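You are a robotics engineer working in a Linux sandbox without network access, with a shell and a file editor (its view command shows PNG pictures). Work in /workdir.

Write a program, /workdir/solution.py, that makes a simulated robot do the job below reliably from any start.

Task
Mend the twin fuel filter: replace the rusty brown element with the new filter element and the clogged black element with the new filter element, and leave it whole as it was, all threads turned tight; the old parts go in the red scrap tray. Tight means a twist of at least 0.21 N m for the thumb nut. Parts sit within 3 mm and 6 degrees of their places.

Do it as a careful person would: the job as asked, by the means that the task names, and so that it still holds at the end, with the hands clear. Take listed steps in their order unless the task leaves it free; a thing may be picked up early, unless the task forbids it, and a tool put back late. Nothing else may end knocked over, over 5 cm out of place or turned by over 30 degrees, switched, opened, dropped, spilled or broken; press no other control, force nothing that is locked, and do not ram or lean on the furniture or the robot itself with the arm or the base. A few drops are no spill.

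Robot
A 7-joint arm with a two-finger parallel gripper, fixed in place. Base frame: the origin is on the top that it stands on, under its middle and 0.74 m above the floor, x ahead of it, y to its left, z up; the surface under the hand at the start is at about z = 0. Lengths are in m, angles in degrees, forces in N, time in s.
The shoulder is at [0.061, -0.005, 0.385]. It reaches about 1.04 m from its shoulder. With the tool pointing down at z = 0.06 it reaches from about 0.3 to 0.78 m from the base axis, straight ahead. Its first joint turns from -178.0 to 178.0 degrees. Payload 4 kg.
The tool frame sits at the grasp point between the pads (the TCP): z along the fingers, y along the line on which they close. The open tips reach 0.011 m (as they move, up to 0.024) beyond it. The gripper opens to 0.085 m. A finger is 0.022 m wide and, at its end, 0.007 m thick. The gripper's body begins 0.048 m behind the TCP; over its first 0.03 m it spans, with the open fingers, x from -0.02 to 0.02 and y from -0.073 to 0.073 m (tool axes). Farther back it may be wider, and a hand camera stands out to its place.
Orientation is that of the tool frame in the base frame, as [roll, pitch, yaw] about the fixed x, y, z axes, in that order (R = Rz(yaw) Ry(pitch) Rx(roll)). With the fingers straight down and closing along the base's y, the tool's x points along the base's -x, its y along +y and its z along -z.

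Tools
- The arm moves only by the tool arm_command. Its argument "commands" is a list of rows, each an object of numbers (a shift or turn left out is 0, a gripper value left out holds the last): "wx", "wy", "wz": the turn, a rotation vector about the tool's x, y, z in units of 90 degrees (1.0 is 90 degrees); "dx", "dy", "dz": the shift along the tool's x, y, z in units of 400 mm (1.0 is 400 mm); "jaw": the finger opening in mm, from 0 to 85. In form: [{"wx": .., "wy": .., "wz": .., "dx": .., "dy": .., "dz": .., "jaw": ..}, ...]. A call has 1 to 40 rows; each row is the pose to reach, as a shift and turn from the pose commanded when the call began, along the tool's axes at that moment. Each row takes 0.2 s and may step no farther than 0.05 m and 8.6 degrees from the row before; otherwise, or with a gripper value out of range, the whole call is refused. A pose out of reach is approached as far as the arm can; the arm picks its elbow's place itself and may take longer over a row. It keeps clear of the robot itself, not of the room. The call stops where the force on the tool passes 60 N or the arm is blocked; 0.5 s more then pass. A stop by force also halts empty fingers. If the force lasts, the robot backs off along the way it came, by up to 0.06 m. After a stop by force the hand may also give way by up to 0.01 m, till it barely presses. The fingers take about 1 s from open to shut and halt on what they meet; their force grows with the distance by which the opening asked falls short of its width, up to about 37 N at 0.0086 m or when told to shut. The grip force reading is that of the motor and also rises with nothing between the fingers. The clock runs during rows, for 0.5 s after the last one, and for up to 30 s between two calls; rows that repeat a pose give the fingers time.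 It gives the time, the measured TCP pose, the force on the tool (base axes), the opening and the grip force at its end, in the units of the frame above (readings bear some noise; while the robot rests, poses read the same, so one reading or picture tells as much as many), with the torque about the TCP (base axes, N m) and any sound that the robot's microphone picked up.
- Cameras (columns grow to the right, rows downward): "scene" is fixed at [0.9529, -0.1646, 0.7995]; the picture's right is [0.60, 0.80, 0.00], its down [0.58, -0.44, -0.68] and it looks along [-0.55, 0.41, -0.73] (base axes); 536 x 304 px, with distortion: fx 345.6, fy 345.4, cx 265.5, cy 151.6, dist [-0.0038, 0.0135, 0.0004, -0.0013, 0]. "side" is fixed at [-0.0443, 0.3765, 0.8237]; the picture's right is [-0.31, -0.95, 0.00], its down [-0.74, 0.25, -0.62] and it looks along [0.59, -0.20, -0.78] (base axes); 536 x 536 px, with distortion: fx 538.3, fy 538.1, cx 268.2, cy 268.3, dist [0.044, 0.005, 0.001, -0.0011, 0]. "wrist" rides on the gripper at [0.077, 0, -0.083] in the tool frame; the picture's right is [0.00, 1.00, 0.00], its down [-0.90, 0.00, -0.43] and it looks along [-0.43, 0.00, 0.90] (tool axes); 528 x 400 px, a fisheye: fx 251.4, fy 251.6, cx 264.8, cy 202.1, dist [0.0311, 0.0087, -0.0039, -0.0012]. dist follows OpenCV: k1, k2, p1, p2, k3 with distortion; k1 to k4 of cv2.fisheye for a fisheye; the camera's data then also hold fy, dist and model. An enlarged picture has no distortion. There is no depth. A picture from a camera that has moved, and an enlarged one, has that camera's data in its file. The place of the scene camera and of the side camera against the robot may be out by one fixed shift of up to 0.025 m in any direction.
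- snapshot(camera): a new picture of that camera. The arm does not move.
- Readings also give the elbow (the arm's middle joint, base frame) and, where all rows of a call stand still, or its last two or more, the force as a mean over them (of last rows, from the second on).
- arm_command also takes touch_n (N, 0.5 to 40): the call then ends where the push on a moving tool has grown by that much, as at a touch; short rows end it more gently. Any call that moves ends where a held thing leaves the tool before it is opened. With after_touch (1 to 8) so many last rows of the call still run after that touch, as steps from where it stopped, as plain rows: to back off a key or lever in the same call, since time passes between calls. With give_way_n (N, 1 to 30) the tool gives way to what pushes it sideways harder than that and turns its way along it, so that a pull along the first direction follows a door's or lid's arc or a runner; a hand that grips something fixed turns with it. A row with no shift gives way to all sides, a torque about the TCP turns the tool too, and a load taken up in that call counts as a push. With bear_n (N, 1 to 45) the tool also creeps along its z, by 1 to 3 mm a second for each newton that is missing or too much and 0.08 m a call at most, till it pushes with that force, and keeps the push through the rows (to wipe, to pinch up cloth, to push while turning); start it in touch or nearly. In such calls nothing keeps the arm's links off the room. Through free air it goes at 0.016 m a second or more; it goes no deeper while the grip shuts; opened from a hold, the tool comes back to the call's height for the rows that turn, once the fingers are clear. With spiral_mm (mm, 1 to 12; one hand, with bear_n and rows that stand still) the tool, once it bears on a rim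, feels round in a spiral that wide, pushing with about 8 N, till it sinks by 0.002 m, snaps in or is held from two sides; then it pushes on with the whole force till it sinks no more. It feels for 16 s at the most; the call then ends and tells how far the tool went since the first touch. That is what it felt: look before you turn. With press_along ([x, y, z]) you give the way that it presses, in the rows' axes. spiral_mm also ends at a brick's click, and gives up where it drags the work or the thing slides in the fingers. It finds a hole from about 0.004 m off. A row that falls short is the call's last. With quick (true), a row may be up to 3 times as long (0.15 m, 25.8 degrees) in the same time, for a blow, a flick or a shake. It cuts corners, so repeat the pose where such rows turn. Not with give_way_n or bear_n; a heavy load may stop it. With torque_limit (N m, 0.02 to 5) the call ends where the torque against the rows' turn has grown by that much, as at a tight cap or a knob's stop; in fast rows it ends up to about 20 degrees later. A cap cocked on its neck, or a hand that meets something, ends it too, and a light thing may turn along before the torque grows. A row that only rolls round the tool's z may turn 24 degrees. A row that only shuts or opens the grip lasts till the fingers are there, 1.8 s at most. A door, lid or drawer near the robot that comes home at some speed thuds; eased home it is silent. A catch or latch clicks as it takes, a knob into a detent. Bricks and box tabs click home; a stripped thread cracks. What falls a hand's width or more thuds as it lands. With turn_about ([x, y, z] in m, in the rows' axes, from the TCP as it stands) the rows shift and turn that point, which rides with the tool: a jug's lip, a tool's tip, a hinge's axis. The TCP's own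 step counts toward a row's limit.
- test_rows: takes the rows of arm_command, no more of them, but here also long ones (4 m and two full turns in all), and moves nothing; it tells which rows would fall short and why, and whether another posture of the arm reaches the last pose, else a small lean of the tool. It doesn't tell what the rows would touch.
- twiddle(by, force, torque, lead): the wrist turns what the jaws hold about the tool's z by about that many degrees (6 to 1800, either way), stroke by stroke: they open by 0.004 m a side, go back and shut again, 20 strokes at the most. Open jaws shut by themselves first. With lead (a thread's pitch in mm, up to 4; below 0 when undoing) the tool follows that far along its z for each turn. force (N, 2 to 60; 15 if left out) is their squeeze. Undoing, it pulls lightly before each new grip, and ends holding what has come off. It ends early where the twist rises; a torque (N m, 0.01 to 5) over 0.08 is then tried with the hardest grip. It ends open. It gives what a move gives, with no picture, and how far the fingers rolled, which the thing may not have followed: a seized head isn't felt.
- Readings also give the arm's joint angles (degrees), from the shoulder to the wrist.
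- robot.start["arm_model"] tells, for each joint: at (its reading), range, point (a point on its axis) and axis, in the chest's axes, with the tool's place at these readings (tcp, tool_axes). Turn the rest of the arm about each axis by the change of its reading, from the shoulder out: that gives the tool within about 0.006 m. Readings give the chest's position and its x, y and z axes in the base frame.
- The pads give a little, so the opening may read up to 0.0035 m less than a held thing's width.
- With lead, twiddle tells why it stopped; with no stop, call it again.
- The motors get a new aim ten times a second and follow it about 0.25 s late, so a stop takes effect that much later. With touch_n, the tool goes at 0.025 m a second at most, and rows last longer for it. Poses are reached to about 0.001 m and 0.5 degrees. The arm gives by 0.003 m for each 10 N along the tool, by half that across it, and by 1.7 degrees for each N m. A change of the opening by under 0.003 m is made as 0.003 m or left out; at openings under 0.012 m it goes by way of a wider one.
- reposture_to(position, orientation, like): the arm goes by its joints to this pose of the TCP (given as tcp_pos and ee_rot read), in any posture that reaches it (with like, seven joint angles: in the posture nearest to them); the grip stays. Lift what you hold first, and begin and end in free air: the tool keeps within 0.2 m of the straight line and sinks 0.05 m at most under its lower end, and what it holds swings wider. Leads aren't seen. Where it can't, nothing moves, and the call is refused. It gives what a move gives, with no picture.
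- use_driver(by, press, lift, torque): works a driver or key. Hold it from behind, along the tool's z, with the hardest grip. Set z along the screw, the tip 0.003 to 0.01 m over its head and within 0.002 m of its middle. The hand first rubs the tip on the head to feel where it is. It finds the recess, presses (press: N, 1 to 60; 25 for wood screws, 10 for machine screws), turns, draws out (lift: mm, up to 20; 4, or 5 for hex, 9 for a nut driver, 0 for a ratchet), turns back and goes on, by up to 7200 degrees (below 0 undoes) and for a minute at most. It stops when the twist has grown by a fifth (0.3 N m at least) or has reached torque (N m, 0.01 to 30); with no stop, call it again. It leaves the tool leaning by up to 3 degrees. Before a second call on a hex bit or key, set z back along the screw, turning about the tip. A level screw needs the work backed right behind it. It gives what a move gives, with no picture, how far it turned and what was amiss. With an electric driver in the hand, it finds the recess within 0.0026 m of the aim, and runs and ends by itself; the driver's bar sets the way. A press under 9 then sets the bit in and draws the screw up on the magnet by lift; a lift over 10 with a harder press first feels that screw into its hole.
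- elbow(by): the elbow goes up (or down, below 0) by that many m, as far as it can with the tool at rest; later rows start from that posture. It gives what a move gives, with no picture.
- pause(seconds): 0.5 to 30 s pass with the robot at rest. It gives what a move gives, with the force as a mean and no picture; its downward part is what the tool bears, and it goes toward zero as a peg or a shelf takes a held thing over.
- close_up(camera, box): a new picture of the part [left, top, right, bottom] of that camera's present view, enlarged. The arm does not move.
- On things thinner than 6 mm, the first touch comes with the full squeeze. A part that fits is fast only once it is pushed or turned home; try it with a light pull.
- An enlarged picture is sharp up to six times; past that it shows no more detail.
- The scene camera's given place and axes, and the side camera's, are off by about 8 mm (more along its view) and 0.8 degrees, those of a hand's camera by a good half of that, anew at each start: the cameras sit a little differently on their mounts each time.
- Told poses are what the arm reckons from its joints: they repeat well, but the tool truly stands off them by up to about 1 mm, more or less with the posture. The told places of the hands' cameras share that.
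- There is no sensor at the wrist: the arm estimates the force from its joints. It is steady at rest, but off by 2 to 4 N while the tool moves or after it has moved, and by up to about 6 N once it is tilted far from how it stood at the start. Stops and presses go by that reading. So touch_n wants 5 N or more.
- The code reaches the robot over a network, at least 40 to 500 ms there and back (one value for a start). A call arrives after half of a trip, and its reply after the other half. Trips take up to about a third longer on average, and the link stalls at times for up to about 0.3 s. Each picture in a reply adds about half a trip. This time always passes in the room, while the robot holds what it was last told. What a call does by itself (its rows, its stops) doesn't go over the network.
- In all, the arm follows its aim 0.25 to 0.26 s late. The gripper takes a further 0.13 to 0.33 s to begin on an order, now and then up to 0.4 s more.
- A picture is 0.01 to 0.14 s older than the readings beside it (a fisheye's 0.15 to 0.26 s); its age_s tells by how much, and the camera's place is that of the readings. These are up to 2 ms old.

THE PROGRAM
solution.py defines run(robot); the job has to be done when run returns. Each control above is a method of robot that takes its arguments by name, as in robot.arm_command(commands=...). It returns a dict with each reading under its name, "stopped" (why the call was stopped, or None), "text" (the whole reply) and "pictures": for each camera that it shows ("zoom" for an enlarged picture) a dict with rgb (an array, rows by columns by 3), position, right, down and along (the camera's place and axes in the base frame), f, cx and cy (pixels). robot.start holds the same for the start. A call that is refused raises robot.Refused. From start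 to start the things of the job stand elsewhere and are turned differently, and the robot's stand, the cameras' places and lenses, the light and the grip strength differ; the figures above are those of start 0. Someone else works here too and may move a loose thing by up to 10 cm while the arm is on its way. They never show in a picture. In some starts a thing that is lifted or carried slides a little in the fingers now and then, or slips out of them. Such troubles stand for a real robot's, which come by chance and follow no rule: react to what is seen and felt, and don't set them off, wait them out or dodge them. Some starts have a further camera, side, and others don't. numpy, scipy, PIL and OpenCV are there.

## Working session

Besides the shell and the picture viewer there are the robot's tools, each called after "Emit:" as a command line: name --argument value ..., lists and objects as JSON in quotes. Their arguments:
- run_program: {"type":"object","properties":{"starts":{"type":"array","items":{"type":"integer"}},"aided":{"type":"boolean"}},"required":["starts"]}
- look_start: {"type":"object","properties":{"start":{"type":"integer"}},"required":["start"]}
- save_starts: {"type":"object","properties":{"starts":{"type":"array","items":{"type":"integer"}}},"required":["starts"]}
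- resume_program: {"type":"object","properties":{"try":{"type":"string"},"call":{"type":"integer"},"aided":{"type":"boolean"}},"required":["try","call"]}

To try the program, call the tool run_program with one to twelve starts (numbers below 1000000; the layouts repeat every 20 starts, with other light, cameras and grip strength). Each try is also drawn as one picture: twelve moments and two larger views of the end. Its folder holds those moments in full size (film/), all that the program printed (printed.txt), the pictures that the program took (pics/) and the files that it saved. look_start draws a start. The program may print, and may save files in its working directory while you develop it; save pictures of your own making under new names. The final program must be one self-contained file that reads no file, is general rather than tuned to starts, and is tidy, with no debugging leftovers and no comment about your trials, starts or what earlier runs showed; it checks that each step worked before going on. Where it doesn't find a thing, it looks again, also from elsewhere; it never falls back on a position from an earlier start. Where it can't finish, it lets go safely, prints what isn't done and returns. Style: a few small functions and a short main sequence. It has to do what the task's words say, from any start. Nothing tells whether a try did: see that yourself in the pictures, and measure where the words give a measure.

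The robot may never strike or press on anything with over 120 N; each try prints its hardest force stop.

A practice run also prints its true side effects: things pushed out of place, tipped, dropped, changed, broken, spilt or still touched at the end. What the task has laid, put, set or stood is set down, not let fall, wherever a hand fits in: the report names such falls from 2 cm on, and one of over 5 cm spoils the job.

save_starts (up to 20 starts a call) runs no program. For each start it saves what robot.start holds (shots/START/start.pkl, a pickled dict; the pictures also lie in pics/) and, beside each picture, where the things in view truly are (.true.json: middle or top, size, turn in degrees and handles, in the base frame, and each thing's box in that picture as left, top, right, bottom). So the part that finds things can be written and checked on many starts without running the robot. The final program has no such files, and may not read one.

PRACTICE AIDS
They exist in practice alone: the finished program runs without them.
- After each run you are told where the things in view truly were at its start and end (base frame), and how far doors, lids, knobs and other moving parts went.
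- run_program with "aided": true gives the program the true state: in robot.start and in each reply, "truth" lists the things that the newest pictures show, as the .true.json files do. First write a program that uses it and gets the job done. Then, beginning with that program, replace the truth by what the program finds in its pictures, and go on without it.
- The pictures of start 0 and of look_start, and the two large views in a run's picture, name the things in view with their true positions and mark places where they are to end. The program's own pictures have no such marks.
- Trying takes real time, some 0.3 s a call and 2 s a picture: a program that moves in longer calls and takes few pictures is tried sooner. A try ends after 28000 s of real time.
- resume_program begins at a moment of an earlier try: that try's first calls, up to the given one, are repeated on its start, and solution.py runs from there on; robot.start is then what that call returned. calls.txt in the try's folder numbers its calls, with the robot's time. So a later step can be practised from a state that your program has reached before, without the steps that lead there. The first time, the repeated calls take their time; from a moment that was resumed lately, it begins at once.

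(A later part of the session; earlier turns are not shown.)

```bash
cd /workdir && cat src/d_arm.py src/e_bench.py
```

```text
# ---------------------------------------------------------------- the arm and its camera

SHOULDER = np.array([0.06, 0.0, 0.385])
TRAVEL_HEIGHT = 0.275
ROLL_RANGE = 145
HAND_LENGTH, WIDE_OPEN = 0.31, 0.085
WRIST_NEAREST, WRIST_EASIEST, WRIST_FARTHEST = 0.235, 0.53, 0.732


def azimuth(p):
    return bearing(p - SHOULDER)


def hand_down(p, roll=0):
    """The tool pointing down at p; with no roll its camera is on the side away from the robot."""
    return Pose(p, turn("xyz", [180, 0, azimuth(p) + roll]))


def arm_coordinates(pose):
    """Reach, azimuth, height, roll and lean (about the tool's x and y) of a tool pose."""
    upright = swing(pose.axis, -UP) @ pose.R
    roll, lean = wrap(bearing(upright[:, 0]) - azimuth(pose.p)), np.degrees(rotation_vector(upright.T @ pose.R))
    return np.r_[norm((pose.p - SHOULDER)[:2]), azimuth(pose.p), pose.p[2], roll, lean[:2]]


def pose_at(reach, direction, height, roll, *lean):
    pose = hand_down(at_height(SHOULDER, height) + reach * turn("z", direction)[:, 0], roll)
    return replace(pose, R=pose.R @ rotation(np.radians([*lean, 0])))


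def roll_of(pose):
    return arm_coordinates(pose)[3]


def wrist_of(pose):
    return pose.p - HAND_LENGTH * pose.axis - SHOULDER


def reachable(pose):
    wrist = wrist_of(pose)
    return norm(wrist[:2]) > WRIST_NEAREST and norm(wrist) < WRIST_FARTHEST and abs(roll_of(pose)) < ROLL_RANGE


def raised(pose, height):
    """The pose at another height, drawn into the ring that the arm reaches there."""
    pose = replace(pose, p=at_height(pose.p, height))
    wrist = wrist_of(pose)
    reach = np.clip(norm(wrist[:2]), WRIST_NEAREST + 0.025, np.sqrt((WRIST_FARTHEST - 0.012) ** 2 - wrist[2] ** 2))
    return pose.moved(at_height(wrist, 0) * (reach / norm(wrist[:2]) - 1))


def path_through(poses, stride=0.047):
    """Steps from the first pose through the others, on arcs round the robot and without winding up the wrist."""
    marks, path = [arm_coordinates(pose) for pose in poses], []
    for start, end in zip(marks, marks[1:]):
        reach, direction, height, roll, *lean = end - start
        length = norm(np.array([reach, np.radians(direction) * max(start[0], end[0]), height]))
        count = int(max(length / stride, norm(np.array([direction + roll, *lean])) / 7.2)) + 1
        path += [pose_at(*mark) for mark in np.linspace(start, end, count + 1)[1:]]
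    return path


class Arm:
    """Moves the tool between poses of the base frame and takes pictures with the wrist camera."""

    def __init__(self, robot):
        self.robot = robot
        self.read(robot.start)
        self.lens = View(robot.start["pictures"]["wrist"], self.pose)
        self.mount = np.zeros(6)

    def read(self, reply):
        self.pose = Pose(np.array(reply["tcp_pos"]), turn("xyz", reply["ee_rot"]))
        self.width, self.squeeze, self.twist = reply["width"], reply["finger_force"], reply["torque"][2]
        self.joints = np.array(reply["joint angles"])
        self.fell_short = "out of reach" in reply["text"]

    @property
    def wound_up(self):
        return self.joints[5] < -25 or (np.abs(self.joints[2::2]) > [105, 105, 170]).any()

    def holds(self, shape):
        return self.squeeze > 5 and abs(self.width - shape.width) < 0.004

    def send(self, steps, jaw=None, **limits):
        """Run steps (shift and rotation vector in the tool's axes). Tells whether one of the limits ended them."""
        keys, units = ("dx", "dy", "dz", "wx", "wy", "wz"), np.repeat([0.4, np.pi / 2], 3)
        fingers = {} if jaw is None else {"jaw": float(jaw / MM)}
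        reply = self.robot.arm_command(commands=[dict(zip(keys, (step / units).tolist()), **fingers) for step in steps],
                                       **limits)
        self.read(reply)
        stopped = reply["stopped"] or ""
        if "left the tool" in stopped:
            raise Slip("a part slipped from the fingers")
        if stopped and not limits:
            raise Trouble(f"the arm was stopped: {stopped}")
        return bool(stopped)

    def go(self, *poses, jaw=None, stride=0.047, **limits):
        path = path_through([self.pose, *poses], stride)
        for first in range(0, len(path), 40):
            stopped = self.send([np.r_[self.pose.local(pose.p), rotation_vector(self.pose.R.T @ pose.R)]
                                 for pose in path[first:first + 40]], jaw, **limits)
            if stopped or self.fell_short:
                break
        return stopped

    def travel(self, pose, jaw=None, way=()):
        """Go to the pose by the given way or over the top of everything, and unwind the arm if need be."""
        def over_the_top():
            return [raised(end, max(end.p[2], TRAVEL_HEIGHT)) for end in (self.pose, pose)]

        if is_near(pose, self.pose, 9):
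            self.go(pose, jaw=jaw)
            return
        if not self.wound_up:
            self.go(*(way or over_the_top()), pose, jaw=jaw)
        if self.wound_up or self.fell_short:
            self.go(raised(self.pose, 0.33))
            with contextlib.suppress(self.robot.Refused):
                self.face(azimuth(pose.p))
            self.go(*over_the_top(), pose, jaw=jaw)

    def settle(self, pose):
        """Go to the pose and take out what the arm misses it by."""
        for _ in range(3):
            self.go(pose)
            if apart(pose, self.pose) < 0.4 * MM:
                break

    def touch(self, pose, force=6):
        """Go slowly toward the pose; tells whether something was met on the way."""
        return self.go(pose, touch_n=force)

    def bear(self, shifts, force, **options):
        """Run level shifts while pressing down with this force."""
        steps = np.c_[shifts @ self.pose.R, 0 * shifts]
        self.send(steps, bear_n=force, press_along=(-UP @ self.pose.R).tolist(), **options)

    def grip(self, opening):
        self.send([np.zeros(6)], opening)

    def roll(self, angle, lead=0.0, **limits):
        """Turn clockwise about the tool's axis, advancing by `lead` for each turn."""
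        end = np.array([0, 0, lead * angle / 360, 0, 0, np.radians(angle)])
        return self.send(np.linspace(0 * end, end, int(abs(angle) / 23.5) + 2)[1:], **limits)

    def tool_at(self, joints):
        """The tool's pose at these joint angles."""
        model = self.robot.start["arm_model"]
        pose = Pose(np.array(model["tcp"]), np.transpose(model["tool_axes"]))
        for point, axis, angle in reversed(list(zip(model["point"], model["axis"], joints - model["at"]))):
            pose = pose.moved(0, rotation(np.radians(angle) * np.array(axis)), np.array(point))
        return pose.moved(np.array(self.robot.start["chest position"]))

    def face(self, direction):
        """Go by the joints, in stages, to a high pose in that direction with the elbow up and the wrist unwound."""
        posture = np.array([direction, 20, 0, 85, 0, 75, 0])
        for joints in np.linspace(self.joints, posture, int(np.abs(posture - self.joints).max() / 45) + 2)[1:]:
            pose = self.tool_at(joints)
            angles = Rotation.from_matrix(pose.R).as_euler("xyz", degrees=True)
            self.read(self.robot.reposture_to(position=pose.p.tolist(), orientation=angles.tolist(), like=joints.tolist()))

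    def view(self, reply, camera):
        view = View(reply["pictures"][camera], self.pose)
        view.correct(self.mount)
        view.hide(hand_bodies(self.pose, self.width)[2:])
        return view

    def look_around(self):
        return self.view(self.robot.snapshot(camera="wrist"), "wrist")

    def look_at(self, point, radius):
        """An enlarged picture of what lies within `radius` of the point."""
        seen = self.lens.camera.local(self.lens.tool.point(self.pose.local(point) - self.mount[:3]))
        size = np.array(self.lens.clear.shape[::-1])
        half = min(self.lens.f * np.arctan(radius / norm(seen)), size.min() / 2)
        middle = np.clip(self.lens.pixels(seen), half, size - half)
        box = np.r_[middle - half, middle + half].astype(int).tolist()
        return self.view(self.robot.close_up(camera="wrist", box=box), "zoom")

    def overlook(self, point, radius, roll, jaw=None):
        """Go high above the point and look down at it aslant."""
        pose = hand_down(point, roll)
        self.travel(raised(pose.moved(0.04 * pose.R[:, 0]), 0.3), jaw)
        return self.look_at(point, radius)


# ---------------------------------------------------------------- what is where

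SEEN, CERTAIN = 0.36, 0.46
ON_LEVEL = leeway([9, 9, 0.01], [0.001, 0.001, 3])
LOOSE = leeway([9, 9, 4], [8, 8, 8])


@dataclass(eq=False)
class Part:
    """A part, its place (x along the filter, z of its middle) when fitted, and where it was seen last."""
    name: str
    shape: object
    x: float
    z: float
    body: Body = None

    @property
    def opening(self):
        return self.shape.width + 0.018

    @property
    def hold(self):
        """The opening that holds the part without squeezing it hard."""
        return self.shape.width - 0.0045


def resting(shape, p, level, yaw=0, propped=False):
    """The ways in which a part may lie at p on a surface of height `level`, also propped on something if asked."""
    if shape is BAR:
        tilts = [(0, 0), (25, 0), (-25, 0), (0, 20), (0, -20)][:5 if propped else 1]
        turns = [turn("xyz", [*tilt, yaw + a]) for tilt in tilts for a in range(-90, 90, 5)]
    else:
        turns = [turn("yz", [tilt, yaw + a]) for tilt in (0, 20, 90, 180, 65, 115, 160)[:7 if propped else 4]
                 for a in np.linspace(0, 360, int(1.5 + 23 * np.sin(np.radians(tilt))), endpoint=False)]
    bodies = [Body(p, axes, shape) for axes in turns]
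    return [body.moved((level - body.foot) * UP) for body in bodies]


def laid(body, p):
    """The body on a level surface at p: upright, on its side or upside down, whichever is nearest."""
    body = body.moved(p - body.p, swing(body.axis, (UP, at_height(body.axis, 0), -UP)[body.quarters]))
    return body.moved((p[2] - body.foot) * UP)


def tipped(body, tool):
    """The body on the table after a quarter turn about the line on which the fingers close."""
    return laid(body.moved(0, rotation(np.pi / 2 * tool.R[:, 1])), at_height(body.p, 0))


def spun(body, step=15):
    return [body.moved(0, turn("z", a)) for a in range(0, 360, step)]


def is_red(view, body):
    red, green, blue = sample(view.rgb, view.project(body.point(circle(0.04, 0 * UP, 24)[0]))).T
    return np.mean(red > 1.4 * np.maximum(green, blue) + 5) > 0.4


def grips(body, leans=(0, -25, 25, 40)):
    """Tool poses in which the fingers close across the body's width."""
    shape, up = body.shape, body.axis * np.sign(body.axis[2])
    if shape is BAR:
        headings = body.yaw + np.array([0, 180])
    elif body.quarters == 1:
        headings, up = bearing(body.axis) + np.array([0, 180]), UP
    else:
        headings = azimuth(body.p) + np.arange(-135, 136, 15)
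    bite = -0.21 * shape.width
    if shape in (OLD_ELEMENT, NEW_ELEMENT) and body.quarters == 0:
        # Only a leaning hand can take an element well below its rim and still let the stud pass the palm.
        bite, leans = 0.004, [lean for lean in leans if lean]
    foot = ((body.corners - body.p) @ up).min()
    for heading, lean in itertools.product(headings, leans):
        axes = swing(UP, up) @ turn("xyz", [180, 0, heading]) @ turn("y", lean)
        tips = body.p + up * max(bite, foot + 0.001 + 0.011 * abs(np.sin(np.radians(lean))))
        yield Pose(tips - tip_reach(shape.width) * axes[:, 2], axes)


def backed_off(pose):
    return pose.moved(-0.06 * pose.axis)


def gaps(movers, shifts, bodies):
    """How much room each of the bodies (rows) leaves the movers at each of the shifts (columns)."""
    def gap(body):
        around = body.corners[:, None] - shifts
        return np.concatenate([body.distance(corners), *(mover.distance(around) for mover in movers)]).min(axis=0)

    corners = np.concatenate([mover.corners for mover in movers])[:, None] + shifts
    return np.array([gap(body) for body in bodies])


class Bench:
    """Keeps track of the filter, the tray and the parts, and looks for them with the wrist camera."""

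    def __init__(self, arm, parts):
        self.arm, self.parts = arm, parts
        self.plate = self.tray = self.board = None
        self.failures = []

    def seat(self, part):
        return placed(self.plate, part.shape, part.x, 0, part.z)

    def on_stud(self, part):
        return part.body is not None and apart(part.body, self.seat(part)) < 0.008 and part.body.tilt < 20

    def mounted(self, but=None):
        return [part for part in self.parts if part is not but and self.on_stud(part)]

    def others(self, part):
        return [other.body for other in self.parts if other is not part and other.body is not None]

    def neighbours(self, part, p, distance):
        """What stands on the table within that distance of p, besides the part itself."""
        fixed = [*head_bodies(self.plate), *casting_bodies(self.plate), self.tray, self.board, ROBOT_FOOT]
        return [body for body in fixed + self.others(part) if body.beside(p) < distance]

    def obstacles(self, part, p):
        """What a hand at p has to mind, including a slope for the leaflet that stands behind the board."""
        behind = self.board.point([0, max(0.245, self.board.local(p)[1] + 0.1), 0.13])
        leaflet = Body(behind, self.board.R @ turn("x", -30), Block((900, 10, 320)))
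        return [body for body in self.neighbours(part, p, 0.2) if body is not self.tray] + [*tray_walls(self.tray), leaflet]

    def spots(self, places):
        """Points on the board or on the table beside it, given in the board's frame."""
        points = [self.board.point([x, y, 0]) for x, y in places]
        return [at_height(p, self.board.top if self.board.distance(p) < 0 else 0) for p in points]

    def room(self, part, pose, shut=False):
        """How much room things leave the hand at this pose; none if the arm cannot get there."""
        if not (reachable(pose) and reachable(backed_off(pose))):
            return np.array([-1.0])
        approach = np.linspace(0, backed_off(pose).p - pose.p, 3)
        return gaps(hand_bodies(pose, 0 if shut else part.opening), approach, self.obstacles(part, pose.p)).min(axis=1)

    def roomiest(self, part, poses, roll=0, shut=False):
        """Of some tool poses, one with room for the hand, if any: upright, near the roll, and not failed before."""
        def strain_of(pose):
            failures = sum(is_near(pose, failed, 25) for failed in self.failures)
            stretch = abs(norm(wrist_of(pose)[:2]) - WRIST_EASIEST)
            return 8 * (180 - pose.tilt) + abs(roll_of(pose) - roll) / 9 + 200 * stretch + 200 * failures

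        best, least = None, np.inf
        for strain, pose in sorted(((strain_of(pose), pose) for pose in poses), key=lambda entry: entry[0]):
            if strain < least:
                room = self.room(part, pose, shut) / MM
                cost = strain + np.sum(np.maximum(10 - room, 0) ** 2 + 500 * (room < -1))
                if cost < least and room.min() > -3:
                    best, least = pose, cost
        return best

    def find_filter(self):
        """Find the board by its layout, looking from one side after another, then measure the filter on it."""
        for direction in (0, 40, -40, 80, -80, 0):
            view = self.arm.look_around()
            layouts = [board_bodies(Pose(self.arm.pose.p, turn("z", yaw))) for yaw in np.arange(0, 360, 1.5)]
            found = ranked(entry for entry in view.scan(layouts, 0.5, 5 * MM) if is_red(view, entry[1][1]))
            if found and found[0][0] > 0.3:
                self.plate = found[0][1][0]
                self.arm.face(azimuth(self.plate.p))
                if self.calibrate():
                    return
            self.arm.face(direction)
        raise Trouble("the filter is not to be seen")

    def calibrate(self):
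        """Measure the whole filter and the camera's mounting together, from three sides."""
        views, stack = [], [part for part in self.parts if part.shape is not NEW_ELEMENT]
        for roll, aside, height in ((70, -0.07, 0.25), (70, 0.07, 0.24), (-25, 0, 0.25), (-115, -0.07, 0.24), (-115, 0.07, 0.25)):
            pose = hand_down(at_height(self.plate.p, height), roll)
            self.arm.go(pose.moved(aside * pose.R[:, 1]), jaw=WIDE_OPEN)
            views.append(self.arm.look_at(at_height(self.plate.p, 0.14), 0.1))
        top = [self.seat(part) for part in stack if part.shape is not OLD_ELEMENT]
        guesses = [[body.moved(rise * MM * UP) for body in top] for rise in range(-24, 25, 3)]
        shifts = np.concatenate([ranked(view.scan(guesses, 0.04, 1.2 * MM))[0][1][0].p - top[0].p for view in views])
        rough = np.linalg.lstsq(np.vstack([np.c_[np.eye(3, 2), -view.tool.R] for view in views]), shifts, rcond=None)[0]
        self.plate, mount = self.plate.moved(np.r_[rough[:2], 0]), np.r_[rough[2:], 0, 0, 0]
        for view in views:
            view.correct(mount)
        bodies, fine = fit(views, head_bodies(self.plate) + [self.seat(part) for part in stack], ON_LEVEL,
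                           casting_bodies(self.plate), WIDE_REACHES, leeway([4] * 3, [0.5] * 3))
        if np.mean([view.match(bodies, casting_bodies(bodies[0])) for view in views]) < 0.33:
            return False
        self.arm.mount = mount + fine
        self.plate, self.tray, self.board, _ = board_bodies(bodies[0])
        for part in stack:
            part.body = self.seat(part)
        return True

    def find_flat(self, body, name):
        """Find the plate or the tray near where it was."""
        guesses = [[body.moved(0, turn("z", a))] for a in range(-44, 45, 2)]
        for roll in (0, -70, 70):
            view = self.arm.overlook(body.p, 0.21, roll)
            found = fit([view], ranked(view.scan(guesses, 0.13, 2.5 * MM))[0][1], ON_LEVEL)[0]
            if view.match(found) > 0.3:
                return found[0]
        raise Trouble(f"the {name} is not to be seen")

    def shift_filter(self, plate, but):
        for part in self.mounted(but):
            part.body = part.body.carried(self.plate, plate)
        self.plate = plate

    def follow_filter(self, part):
        """Measure the filter again, as it creeps under the work, from where the hand is over the part's stud."""
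        view = self.arm.look_at(at_height(self.seat(part).p, 0.13), 0.11)
        bodies = head_bodies(self.plate) + [self.seat(other) for other in self.mounted(part)]
        others = casting_bodies(self.plate) + [part.body]
        starts = [self.plate.R @ shift * MM for shift in ([0, 0, 0], [4, 0, 0], [-4, 0, 0], [0, 4, 0], [0, -4, 0])]
        fits = [fit([view], [body.moved(shift) for body in bodies], ON_LEVEL, others, WIDE_REACHES)[0] for shift in starts]
        match, bodies = ranked((view.match(bodies, others), bodies) for bodies in fits)[0]
        if match > 0.32:
            self.shift_filter(bodies[0], part)
        return match > 0.32

    def credit(self, part, body):
        """How far a sighting is believed: not at all if it is sunk in something, and less so among the pictures
        of the leaflet behind the board or where the hand has gone in vain."""
        solids = [solid for solid in self.neighbours(part, body.p, 0.1) if solid.shape not in (TRAY, STUD)]
        clearance = min([body.p[2], *(solid.distance(body.p) for solid in solids)])
        if clearance < min(part.shape.width, part.shape.height) / 2 - 0.012:
            return 0
        doubts = sum(apart(body, failed) < 0.02 for failed in self.failures) + (self.board.local(body.p)[1] > 0.21)
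        return 0.88 ** doubts

    def inspect(self, part, guess):
        """Look closely for the part about the guess, from where the hand is. Gives (match, body)."""
        view = self.arm.look_at(guess.p, guess.size + 0.025)
        guesses = [guess.moved(rise * MM * UP) for rise in (0, -8, 8, 17, 26)]
        guesses += resting(part.shape, guess.p, guess.foot, guess.yaw, propped=True)
        taller = [body for body in self.neighbours(part, guess.p, 0.1) if body.top > guess.p[2] and body is not self.tray]
        match, body = recognise(view, guesses, 0.02, LOOSE, taller)
        return match * self.credit(part, body), body

    def likeliest(self, part, found, count, tried=()):
        """The most credible of some scored bodies, not at the same spot and rather not at one already tried."""
        def worth(score, body):
            return score * self.credit(part, body) * 0.85 ** sum(apart(body, other) < 0.02 for other in tried)

        chosen = []
        for score, body in ranked((worth(*entry), entry[1]) for entry in found):
            if score > 0.27 and all(apart(body, other) > 0.02 for _, other in chosen):
                chosen.append((score, body))
        return chosen[:count]

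    def candidates(self, part, centre, roll, tried):
        """What may be the part in an overview of the area about `centre`, on top of things or on the table."""
        def sightings(tiles, level):
            for tile in tiles:
                guesses = [[body] for body in resting(part.shape, tile, level)]
                score, (body,) = ranked(view.scan(guesses, 0.033, max(part.shape.radius / 25, MM)))[0]
                yield score, body

        view, on_top = self.arm.overlook(at_height(centre, 0.03), 0.2, roll, WIDE_OPEN), []
        tiles = [centre + [x, y, 0] for x, y in itertools.product(np.linspace(-0.15, 0.15, 6), repeat=2)]
        for thing in sorted(self.neighbours(part, centre, 0.3), key=lambda body: -body.top):
            if thing.shape not in (BOARD, TRAY, PLATE):
                found = sightings([tile for tile in tiles if thing.beside(tile) < 0.03], thing.top)
                on_top += [(score, body) for score, body in found if thing.beside(body.p) < 0.3 * part.shape.radius]
                view.hide([thing])
        found = self.likeliest(part, sightings(tiles, 0.008), 3, tried) + self.likeliest(part, on_top, 2, tried)
        return [body for _, body in ranked(found)]

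    def search(self, part, near):
        """Sightings of the part near a place and then all over the table, each area seen from two sides.

        Doubtful ones are left till last."""
        self.arm.go(raised(self.arm.pose, 0.3))
        areas = [self.board.point([x, y, 0]) for x in (-0.33, -0.11, 0.12, 0.36) for y in (0.13, -0.1, -0.3)]
        tried, doubtful = [], []
        for centre, roll in itertools.product(sorted([near] + areas, key=lambda p: norm(p - near)), (-70, 70)):
            for guess in self.candidates(part, centre, roll, tried):
                tried.append(guess)
                match, body = self.inspect(part, guess)
                if match > CERTAIN:
                    yield body
                    break
                if match > SEEN:
                    doubtful.append((match, body))
        yield from (body for _, body in self.likeliest(part, doubtful, 5))

    def confirm(self, part, guess):
        """Bring the open hand over the guess and measure the part there. Tells whether it is there."""
        grip = self.roomiest(part, grips(guess))
        self.arm.travel(backed_off(grip) if grip else raised(hand_down(guess.p), 0.22), part.opening)
        match, body = self.inspect(part, guess)
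        if match > (SEEN if grip else CERTAIN - 0.02):
            part.body = body
        return part.body is body

    def locate(self, part):
        """Measure the part from close by, searching for it if it is gone."""
        if part.body and self.confirm(part, part.body):
            return
        if self.on_stud(part):
            if not self.follow_filter(part):
                self.shift_filter(self.find_flat(self.plate, "filter"), part)
            if self.confirm(part, self.seat(part)):
                return
        part.body = None
        if not any(self.confirm(part, guess) for guess in self.search(part, self.arm.pose.p)):
            raise Astray(f"the {part.name} is not to be seen")
```

```bash
cd /workdir && cat src/f_job.py; cat devtail.py; cat build.sh ev.sh
```

```text
# ---------------------------------------------------------------- handling the parts

PITCH = 1.25 * MM
THREAD = 7.7 * MM
TIGHT = 0.21
PARKING = {BOWL: [(-0.05, -0.2), (0.05, -0.2)], NUT: [(0.16, -0.085), (0.22, -0.085)], BAR: [(0.17, -0.21)]}
FREE_PLACES = [(x, y) for y in (-0.2, -0.28) for x in (0.05, -0.05, 0.15, -0.13, 0.25, 0.33)]
TRAY_PLACES = [(-0.056, 0.023), (-0.014, -0.023), (-0.056, -0.023), (-0.014, 0.023), (0.02, 0), (0.055, 0)]


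class Fitter:
    """Moves parts between the filter, the table and the tray, and checks where they end."""

    def __init__(self, arm, bench):
        self.arm, self.bench = arm, bench
        self.held = self.held_at = None

    def grasp(self, part, pose):
        """Close the fingers on the part, after a last look that it is still there."""
        self.arm.travel(backed_off(pose), part.opening)
        self.arm.touch(pose, 8)
        match, body = self.bench.inspect(part, part.body)
        if match < SEEN or norm(body.p - part.body.p) > 0.006 or norm(self.arm.pose.p - pose.p) > 0.004:
            raise Slip(f"the {part.name} is not between the fingers")
        self.arm.touch(pose.moved(body.p - part.body.p), 8)
        self.arm.grip(part.hold)
        if not self.arm.holds(part.shape):
            raise Slip(f"the fingers missed the {part.name}")
        self.bench.failures.clear()
        part.body = body.moved(-self.arm.pose.local(body.p)[1] * self.arm.pose.R[:, 1])
        self.held, self.held_at = part, self.arm.pose

    def in_hand(self):
        """Where the held part is now if it has not moved in the fingers."""
        part = self.held
        if not self.arm.holds(part.shape):
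            raise Slip(f"the {part.name} slipped from the fingers")
        part.body, self.held_at = part.body.carried(self.held_at, self.arm.pose), self.arm.pose
        return part.body

    def look_in_hand(self):
        """Measure how the held part has slid or swung in the fingers."""
        body, tool = self.in_hand(), self.arm.pose
        guesses = [body.moved(slide * MM * tool.axis, rotation(np.radians(swung) * tool.R[:, 1]))
                   for slide in (0, 5, 10) for swung in sorted(range(-30, 31, 6), key=abs)]
        view = self.arm.look_at(body.p, body.size + 0.015)
        match, body = recognise(view, guesses, 0.012, leeway([4, 1, 4], [1, 8, 1], tool.R))
        if match > SEEN:
            self.held.body, self.held_at = body, self.arm.pose

    def tool_for(self, target):
        """The tool pose that brings the held part to the target."""
        return self.arm.pose.carried(self.in_hand(), target)

    def handiest(self, targets):
        """Of some targets for the held part, the one that suits the hand best, if any."""
        poses = {self.tool_for(target): target for target in targets}
        return poses.get(self.bench.roomiest(self.held, poses, roll_of(self.arm.pose)))

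    def release(self, part):
        self.held = None
        self.arm.grip(part.opening)
        self.arm.go(backed_off(self.arm.pose))

    def take(self, part, pose):
        """Grasp the part, unscrew it if it is on a thread, and lift it straight up."""
        self.grasp(part, pose)
        if part.shape is NUT and self.bench.on_stud(part):
            self.unscrew(part)
        clear = STUD_TOP + 0.02 - self.in_hand().foot if self.bench.on_stud(part) else 0.06
        self.arm.go(self.arm.pose.moved(clear * UP), stride=0.02)
        self.in_hand()

    def carry(self, pose):
        """Bring the held part along no higher than what stands by the way asks for, so that it cannot fall far."""
        def lowest(step):
            heights = np.linspace(min(start.p[2], pose.p[2]), TRAVEL_HEIGHT, 16)
            movers = [*hand_bodies(step, self.arm.width), body.carried(start, step)]
            room = gaps(movers, np.outer(heights - step.p[2], UP), self.bench.obstacles(self.held, step.p)).min(axis=0)
            return max(heights[1:][room[:-1] < 0.017], default=heights[0])

        body, start = self.in_hand(), self.arm.pose
        way = [start, *path_through([start, pose], 0.03)]
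        heights = maximum_filter1d([lowest(step) for step in way], 3)
        self.arm.travel(pose, way=list(map(raised, way, heights)))

    def lower(self, target):
        """Lower the held part to the target and let go. If it bears on something else, lift it again."""
        self.look_in_hand()
        above, pose = self.arm.pose, self.tool_for(target)
        self.arm.go(replace(pose, p=at_height(pose.p, above.p[2])))
        for force in (6, 9):
            self.arm.touch(pose.moved(-0.014 * UP), force)
            if self.in_hand().foot < target.foot + 0.006:
                self.release(self.held)
                return True
        self.arm.go(above)
        return False

    def set_down(self, spots, suits=bool):
        """Set the held part down on the first of the spots that is free, if possible turned in a way that suits."""
        part = self.held
        for accept, spot in itertools.product((suits, bool), spots):
            if all(other.beside(spot) > part.shape.radius + 0.002 for other in self.bench.others(part)):
                target = self.handiest(filter(accept, spun(laid(self.in_hand(), spot))))
                if target:
                    self.carry(self.tool_for(target).moved(0.05 * UP))
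                    if self.lower(target):
                        return
        raise Trouble(f"there is no free place for the {part.name}")

    def park(self, part):
        self.set_down(self.bench.spots(PARKING.get(part.shape, []) + FREE_PLACES))

    def is_parked(self, part):
        clear = all(body.distance(part.body.p) > 0.03 for body in (self.bench.plate, self.bench.tray))
        return clear and part.body.tilt < 10 and part.body.foot < 0.02

    def put_in_tray(self, part):
        self.set_down([self.bench.tray.point([x, y, -0.01]) for x, y in TRAY_PLACES])

    def is_in_tray(self, part):
        inside = np.abs(self.bench.tray.local(part.body.p))[:2] < TRAY.half[:2] - part.shape.radius + 0.005
        return inside.all() and part.body.p[2] < 0.051

    def tipping_grip(self, part, body):
        """A grip with which the hand can tip the body toward upright where it lies, if there is room for that."""
        if self.bench.neighbours(part, body.p, body.size + 0.005):
            return None
        for grip in sorted(grips(body, [-30]), key=lambda pose: abs(roll_of(pose))):
            ends = grip, grip.carried(body, tipped(body, grip))
            if tipped(body, grip).quarters < body.quarters and all(self.bench.room(part, end).min() > 0.005 for end in ends):
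                return grip
        return None

    def turn_over(self, part, grip):
        """Give a fallen part a quarter turn toward upright, or lay it where the hand has room for that."""
        tipping = self.tipping_grip(part, part.body)
        elsewhere = [spot for spot in self.bench.spots(FREE_PLACES) if norm(spot - part.body.p) > 0.05]
        self.take(part, tipping or grip)
        target = tipped(part.body, self.arm.pose)
        if tipping and target.quarters < part.body.quarters:
            self.arm.go(self.tool_for(target).moved(0.04 * UP))
            if self.lower(target):
                return
        self.set_down(elsewhere, lambda body: self.tipping_grip(part, body))

    def draw_out(self, part):
        """Put the shut fingers lightly on top of a part that is hemmed in, and draw it toward open space."""
        body = part.body
        walls = [other for other in self.bench.neighbours(part, body.p, 1) if other.top > body.foot + 0.003]
        way = max(circle(0.03, 0 * UP, 24)[0], key=lambda way: min(other.beside(body.p + way) for other in walls))
        top = at_height(body.p - way / 5, body.top)
        poses = [replace(grip, p=top - tip_reach(0) * grip.axis) for grip in grips(Body(top, np.eye(3), NUT))]
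        pose = self.bench.roomiest(part, poses, shut=True)
        if pose is None:
            raise Astray(f"the hand has no room at the {part.name}")
        self.arm.travel(backed_off(pose), 0)
        self.arm.touch(pose.moved(-0.008 * UP))
        self.arm.bear(np.vstack([np.zeros((5, 3)), np.linspace(0, way, 10)]), 7)
        self.arm.go(backed_off(self.arm.pose))
        self.bench.failures.append(body)
        part.body = body.moved(0.7 * way)

    def put_on_stud(self, part):
        """Thread the held part on to its stud; if it will not go, park it for a fresh grip."""
        for _ in range(3):
            target = self.handiest(spun(self.bench.seat(part), 180 if part.shape is BAR else 15))
            if target is None or part.body.quarters:
                break
            entry = (STUD_TOP + 0.003 - target.foot) * UP
            above = self.tool_for(target).moved(entry + 0.02 * UP)
            self.carry(above.moved(-0.06 * at_height(above.R[:, 0], 0)))
            self.look_in_hand()
            plate = self.bench.plate
            if self.handiest([target]) is None:
                continue
            if not self.bench.follow_filter(part):
                self.bench.shift_filter(self.bench.find_flat(plate, "filter"), part)
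                continue
            home = self.tool_for(target.carried(plate, self.bench.plate))
            self.arm.go(home.moved(entry + 0.012 * UP))
            self.arm.settle(home.moved(entry))
            if self.push_home(home.moved((THREAD if part.shape is NUT else 0) * UP)):
                self.in_hand()
                self.release(part)
                self.bench.follow_filter(part)
                return
            self.arm.go(self.arm.pose.moved(entry), stride=0.02)
        self.park(part)

    def push_home(self, home):
        """Lower the tool until the part bears at `home`, feeling for the hole if it catches on the way."""
        for attempt in range(4):
            bears = self.arm.touch(replace(self.arm.pose, p=at_height(self.arm.pose.p, home.p[2] - 0.007)))
            if self.arm.pose.p[2] < home.p[2] + 0.003:
                return bears
            if attempt in (1, 2):
                self.arm.bear(np.zeros((2, 3)), 6, spiral_mm=3)
        return False

    def is_fitted(self, part):
        seat = self.bench.seat(part)
        rise = THREAD if part.shape is NUT else 0
        return apart(part.body, seat) < 0.004 and -0.006 < part.body.p[2] - seat.p[2] < rise + 0.003 and part.body.tilt < 6

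    def bring(self, part, put, arrived):
        """Take and put the part until it is seen to have arrived. What falls is found and put properly again."""
        fallen = False
        for _ in range(16):
            self.bench.locate(part)
            if arrived(part) and not fallen:
                return
            grip = self.bench.roomiest(part, grips(part.body))
            try:
                if grip is None:
                    self.draw_out(part)
                elif part.body.quarters and part.shape not in (BAR, OLD_ELEMENT):
                    self.turn_over(part, grip)
                else:
                    self.take(part, grip)
                    put(part)
                fallen = fallen and grip is None
            except Slip:
                if self.held:
                    seat, fallen = self.bench.seat(part), True
                    part.body = seat if min(apart(seat, part.body), apart(seat, self.arm.pose)) < 0.02 else None
                else:
                    self.bench.failures.append(self.arm.pose)
                self.release(part)
        raise Trouble(f"the {part.name} does not stay in its place")

    # ------------------------------------------------------------ threads

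    def regrip(self, roll, jaw=0):
        """Open a little, turn the hand to this roll and close again."""
        self.arm.grip(NUT.width + 0.01)
        self.arm.roll(roll_of(self.arm.pose) - roll)
        self.arm.grip(jaw)

    def unscrew(self, nut):
        """Break the held nut loose and turn it off, stroke by stroke, until it follows a light pull."""
        rise = nut.body.p[2] - nut.z
        self.held = None
        for _ in range(14):
            self.regrip(-ROLL_RANGE, 0 if rise < THREAD / 2 else nut.hold)
            self.arm.roll(-2 * ROLL_RANGE, PITCH)
            rise += PITCH * 2 * ROLL_RANGE / 360
            if rise > THREAD - 0.5 * MM:
                start = self.arm.pose
                if not self.arm.touch(start.moved(0.006 * UP)):
                    self.held = nut
                    return
                self.arm.go(start)
        raise Trouble(f"the {nut.name} does not come off")

    def feel_round(self, angle, steps):
        """Turn in small steps and give the torque reading after each."""
        for _ in range(steps):
            self.arm.roll(angle / steps)
            yield self.arm.twist

    def turn_tight(self):
        """Turn the nut on in small steps. As readings scatter, two must show double the twist asked, or a
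        whole stroke that twist on average."""
        firm = 0
        for _ in range(9):
            self.arm.grip(NUT.width + 0.01)
            self.arm.roll(roll_of(self.arm.pose) - ROLL_RANGE)
            idle, twists = np.mean(list(self.feel_round(20, 8))), []
            self.arm.grip(0)
            for reading in self.feel_round(2 * ROLL_RANGE - 20, 27):
                twists.append(reading - idle)
                firm += twists[-1] > 2 * TIGHT
                if firm == 2:
                    return True
            if np.mean(twists) > TIGHT:
                return True
        return False

    def tighten(self, nut):
        """Run the nut down its thread and tighten it, until it both feels tight and is seen to be home."""
        for _ in range(3):
            self.fit(nut)
            tight = False
            with contextlib.suppress(Slip):
                self.grasp(nut, hand_down(next(grips(replace(nut.body, R=np.eye(3)))).p, roll_of(self.arm.pose)))
                self.held = None
                for _ in range(7 if nut.body.p[2] - nut.z > THREAD - 0.002 else 0):
                    self.regrip(ROLL_RANGE)
                    if self.arm.roll(2 * ROLL_RANGE, PITCH, torque_limit=0.5):
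                        break
                tight = self.turn_tight()
            self.release(nut)
            nut.body = self.bench.seat(nut)
            self.bench.follow_filter(nut)
            self.bench.locate(nut)
            if tight and self.is_fitted(nut) and nut.body.p[2] < nut.z + 0.0025:
                return
        print(f"Not done: the {nut.name} does not come tight")

    # ------------------------------------------------------------ the steps of the job

    def find_spare(self, part):
        part.body = next(self.bench.search(part, self.bench.board.point([-0.17, 0.06, 0])), None)
        if part.body is None:
            raise Astray(f"the {part.name} is not to be seen")

    def take_off(self, part):
        """Park the part; one that has fallen out of reach waits until the filter is bare."""
        try:
            self.bring(part, self.park, self.is_parked)
        except Astray:
            if self.bench.on_stud(part):
                raise

    def scrap(self, part):
        self.bench.tray = self.bench.find_flat(self.bench.tray, "scrap tray")
        self.bring(part, self.put_in_tray, self.is_in_tray)

    def gather(self, part):
        if part.body is None or not self.is_parked(part):
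            self.bring(part, self.park, self.is_parked)

    def fit(self, part):
        self.bring(part, self.put_on_stud, self.is_fitted)

    def withdraw(self):
        """Set down whatever is held and take the hand clear of everything."""
        if self.held:
            with contextlib.suppress(Trouble):
                self.park(self.held)
        if self.held and self.arm.holds(self.held.shape):
            self.arm.touch(self.arm.pose.moved(-0.3 * UP))
        self.arm.grip(min(self.arm.width + 0.018, WIDE_OPEN))
        self.arm.go(raised(self.arm.pose, 0.36))


def run(robot):
    sides = list(zip(("first", "second"), STUDS_AT))
    nuts = [Part(f"{side} thumb nut", NUT, x, 0.1675) for side, x in sides]
    bar = Part("clamp bar", BAR, 0, 0.155)
    bowls = [Part(f"{side} bowl", BOWL, x, 0.134) for side, x in sides]
    old = [Part(f"{side} old element", OLD_ELEMENT, x, 0.094) for side, x in sides]
    new = [Part(f"{side} new element", NEW_ELEMENT, x, 0.094) for side, x in sides]
    kept = [*nuts, bar, *bowls]

    arm = Arm(robot)
    bench = Bench(arm, kept + old + new)
    fitter = Fitter(arm, bench)
    plan = [("find", fitter.find_spare, new), ("take off", fitter.take_off, kept), ("scrap", fitter.scrap, old),
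            ("lay ready", fitter.gather, kept), ("fit", fitter.fit, [*new, *bowls, bar]),
            ("tighten", fitter.tighten, nuts), ("check on", fitter.scrap, old)]
    steps = [(f"{verb} the {part.name}", action, part) for verb, action, parts in plan for part in parts]
    try:
        bench.find_filter()
        while steps:
            _, action, part = steps[0]
            action(part)
            steps.pop(0)
    except (Trouble, robot.Refused) as trouble:
        print(f"Stopped, as {trouble}. Not done: " + "; ".join(name for name, _, _ in steps))
    with contextlib.suppress(Trouble, robot.Refused):
        fitter.withdraw()


# ======================================================== DEV ONLY
import pickle as _pk, sys as _sys, os as _os, time as _time, traceback as _tb, glob as _glob
np.set_printoptions(precision=1, suppress=True, linewidth=250)
_LOG = None; _T = {'truth': [], 'n': 0}
def _log(*a): print(*a, file=_LOG)
def _fb(b):
    return 'None' if b is None else f'{b.p*1000} tilt {b.tilt:.1f} yaw {b.yaw:.1f}'
class _Proxy:
    def __init__(s, robot, replay=None, upto=0):
        s.r = robot; s.Refused = robot.Refused; s.replay, s.upto = replay, upto
        s.start = _pk.load(open(f'{replay}/c0000.pkl', 'rb')) if replay else robot.start
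        _pk.dump(dict(s.start), open('c0000.pkl', 'wb'))
    def __getattr__(s, name):
        def call(**kw):
            _T['n'] += 1; n = _T['n']
            if n <= s.upto:
                r = _pk.load(open(f'{s.replay}/c{n:04d}.pkl', 'rb')); assert r['_name'] == name, (n, r['_name'], name)
            else:
                try: r = dict(getattr(s.r, name)(**kw))
                except s.Refused as e: _log('REFUSED', name, kw, e); raise
            r['_name'] = name; _pk.dump(r, open(f'c{n:04d}.pkl', 'wb'))
            if r.get('truth'): _T['truth'] = r['truth']
            f = _sys._getframe(1); st = []
            while f and f.f_code.co_name not in ('run', 'bring'):
                if f.f_code.co_name[0] not in '<_': st.append(f.f_code.co_name)
                f = f.f_back
            rows = kw.pop('commands', None); extra = [l for l in r['text'].split('\n') if l.startswith(('stopped', 'heard', 'out of')) or 'reach' in l or 'spiral' in l or 'heard' in l]
            rd = f"{r['clock']:.1f}s p{np.array(r['tcp_pos'])*1000} r{r['ee_rot']} F{np.array(r['wrist_force'])} T{r['torque'][2]} w{r['width']*1000:.1f} q{r['joint angles'][2]:.0f},{r['joint angles'][6]:.0f}" if 'tcp_pos' in r else ''
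            _log(f"#{n} {'<'.join(st[:3][name=='arm_command':])} {len(rows) if rows else ''} {kw if rows and kw else ''} {rd}", *[e[:150] for e in extra])
            return r
        return call
def _truth(b):
    nm = {NUT: 'nut', BAR: 'bar', BOWL: 'bowl', NEW_ELEMENT: 'new', OLD_ELEMENT: 'element', PLATE: 'head', TRAY: 'tray'}[b.shape]
    ts = [t for t in _T['truth'] if nm in t['name']]
    if not ts: return ''
    t = min(ts, key=lambda t: norm(t['centre'] - b.p)); return f"ERR {(b.p-t['centre'])*1000} T tilt {t['tilt']} yaw {t['yaw']}"
_rec = recognise
def recognise(view, guesses, *a, **k):
    t0 = _time.time(); m, b = _rec(view, guesses, *a, **k)
    nm = [k for k in ('NUT', 'BAR', 'BOWL', 'NEW_ELEMENT', 'OLD_ELEMENT', 'PLATE', 'TRAY') if globals()[k] is b.shape][0]
    _log(f'    REC {_sys._getframe(1).f_code.co_name}<{_sys._getframe(2).f_code.co_name} {nm} {m:.2f} {_fb(b)} d{(b.p-guesses[0].p)*1000} {_truth(b)} {_time.time()-t0:.1f}s')
    nof = lambda x: ([k for k, v in globals().items() if v is x.shape][0], x.p, x.R)
    args = dict(guesses=[nof(g) for g in guesses], span=a[0], prior=a[1], others=[nof(o) for o in (a[2] if len(a) > 2 else ())], who=_sys._getframe(1).f_code.co_name + '<' + _sys._getframe(2).f_code.co_name)
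    _pk.dump((nm, m, b.p, b.R, view.camera.p, view.camera.R, args), open(f"r{_T['n']:04d}.pkl", 'wb'))
    return m, b
_ranked = ranked
def ranked(x):
    r = _ranked(x); who = _sys._getframe(1).f_code.co_name
    if who in ('follow_filter', 'find_filter') and r: _log(f'    {who} {r[0][0]:.2f} {_fb(r[0][1][0])} {_truth(r[0][1][0])}')
    if who == 'candidates' and x is _sys._getframe(1).f_locals['found']: _log('    cands', *[f'{s:.2f} {_fb(b)};' for s, b in r[:4]])
    return r
def _wrap(cls, name, after=None):
    f = getattr(cls, name)
    def _g(self, *a, **k):
        if not after: _log(f'== {name}', *[x.name for x in a if isinstance(x, Part)])
        r = f(self, *a, **k)
        if after: _log(f'    {name} ->', _fb(r) + _truth(r) if isinstance(r, Body) else r, after(self))
        return r
    setattr(cls, name, _g)
for _n in ('find_spare', 'take_off', 'scrap', 'fit', 'tighten', 'turn_over'): _wrap(Fitter, _n)
_wrap(Bench, 'search'); _wrap(Fitter, 'draw_out')
_wrap(Bench, 'calibrate', lambda s: f'{s.arm.mount[:3]*1000} {np.degrees(s.arm.mount[3:])} {_fb(s.plate)} {_truth(s.plate)}')
_wrap(Bench, 'find_flat', lambda s: '')
def _init(self, *a): Exception.__init__(self, *a); _log('!!', type(self).__name__, *a)
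Trouble.__init__ = _init
_run = run
REPLAY = None
def run(robot):
    global _LOG
    _LOG = open('log.txt', 'w', buffering=1)
    try: _run(_Proxy(robot, *(REPLAY or ())))
    except Exception as e:
        _tb.print_exc(file=_LOG); print('CRASH', repr(e)[:300])
    _log('END')
#!/bin/bash
# build.sh [final] [extra files]
cd /workdir
if [ "$1" = final ]; then cat src/*.py > solution.py; else cat src/*.py devtail.py "$@" > solution.py; fi
python -c "import solution" && wc -l solution.py
#!/bin/bash
# events per run of a batch
for d in /workdir/runs/$1_start*; do echo -n "${d##*start}: "; awk '/^#/{n=$1; last=$2} /^==/{step=$2"-"$NF; if($2=="search"&&n!="#0"&&prev!~/find_spare/)printf "S%s ",n; if($2=="turn_over")printf "TURN%s ",n; if($2!="search")prev=step} /^!!/{m=$0; sub(/^!! /,"",m); sub(/Slip (a part|the) /,"",m); sub(/ from the fingers/,"",m); printf "[%s %s %s: %s] ",n,prev,last,substr(m,1,45)} /draw_out/{if(!dr)printf "DRAW%s ",n; dr=1} /REFUSED|Traceback/{printf "%s ",substr($0,1,40)} /spiral_mm/{printf "spiral%s ",n} /^#.*face<travel/{if(n!="")printf "face "}' $d/log.txt; echo; done
```

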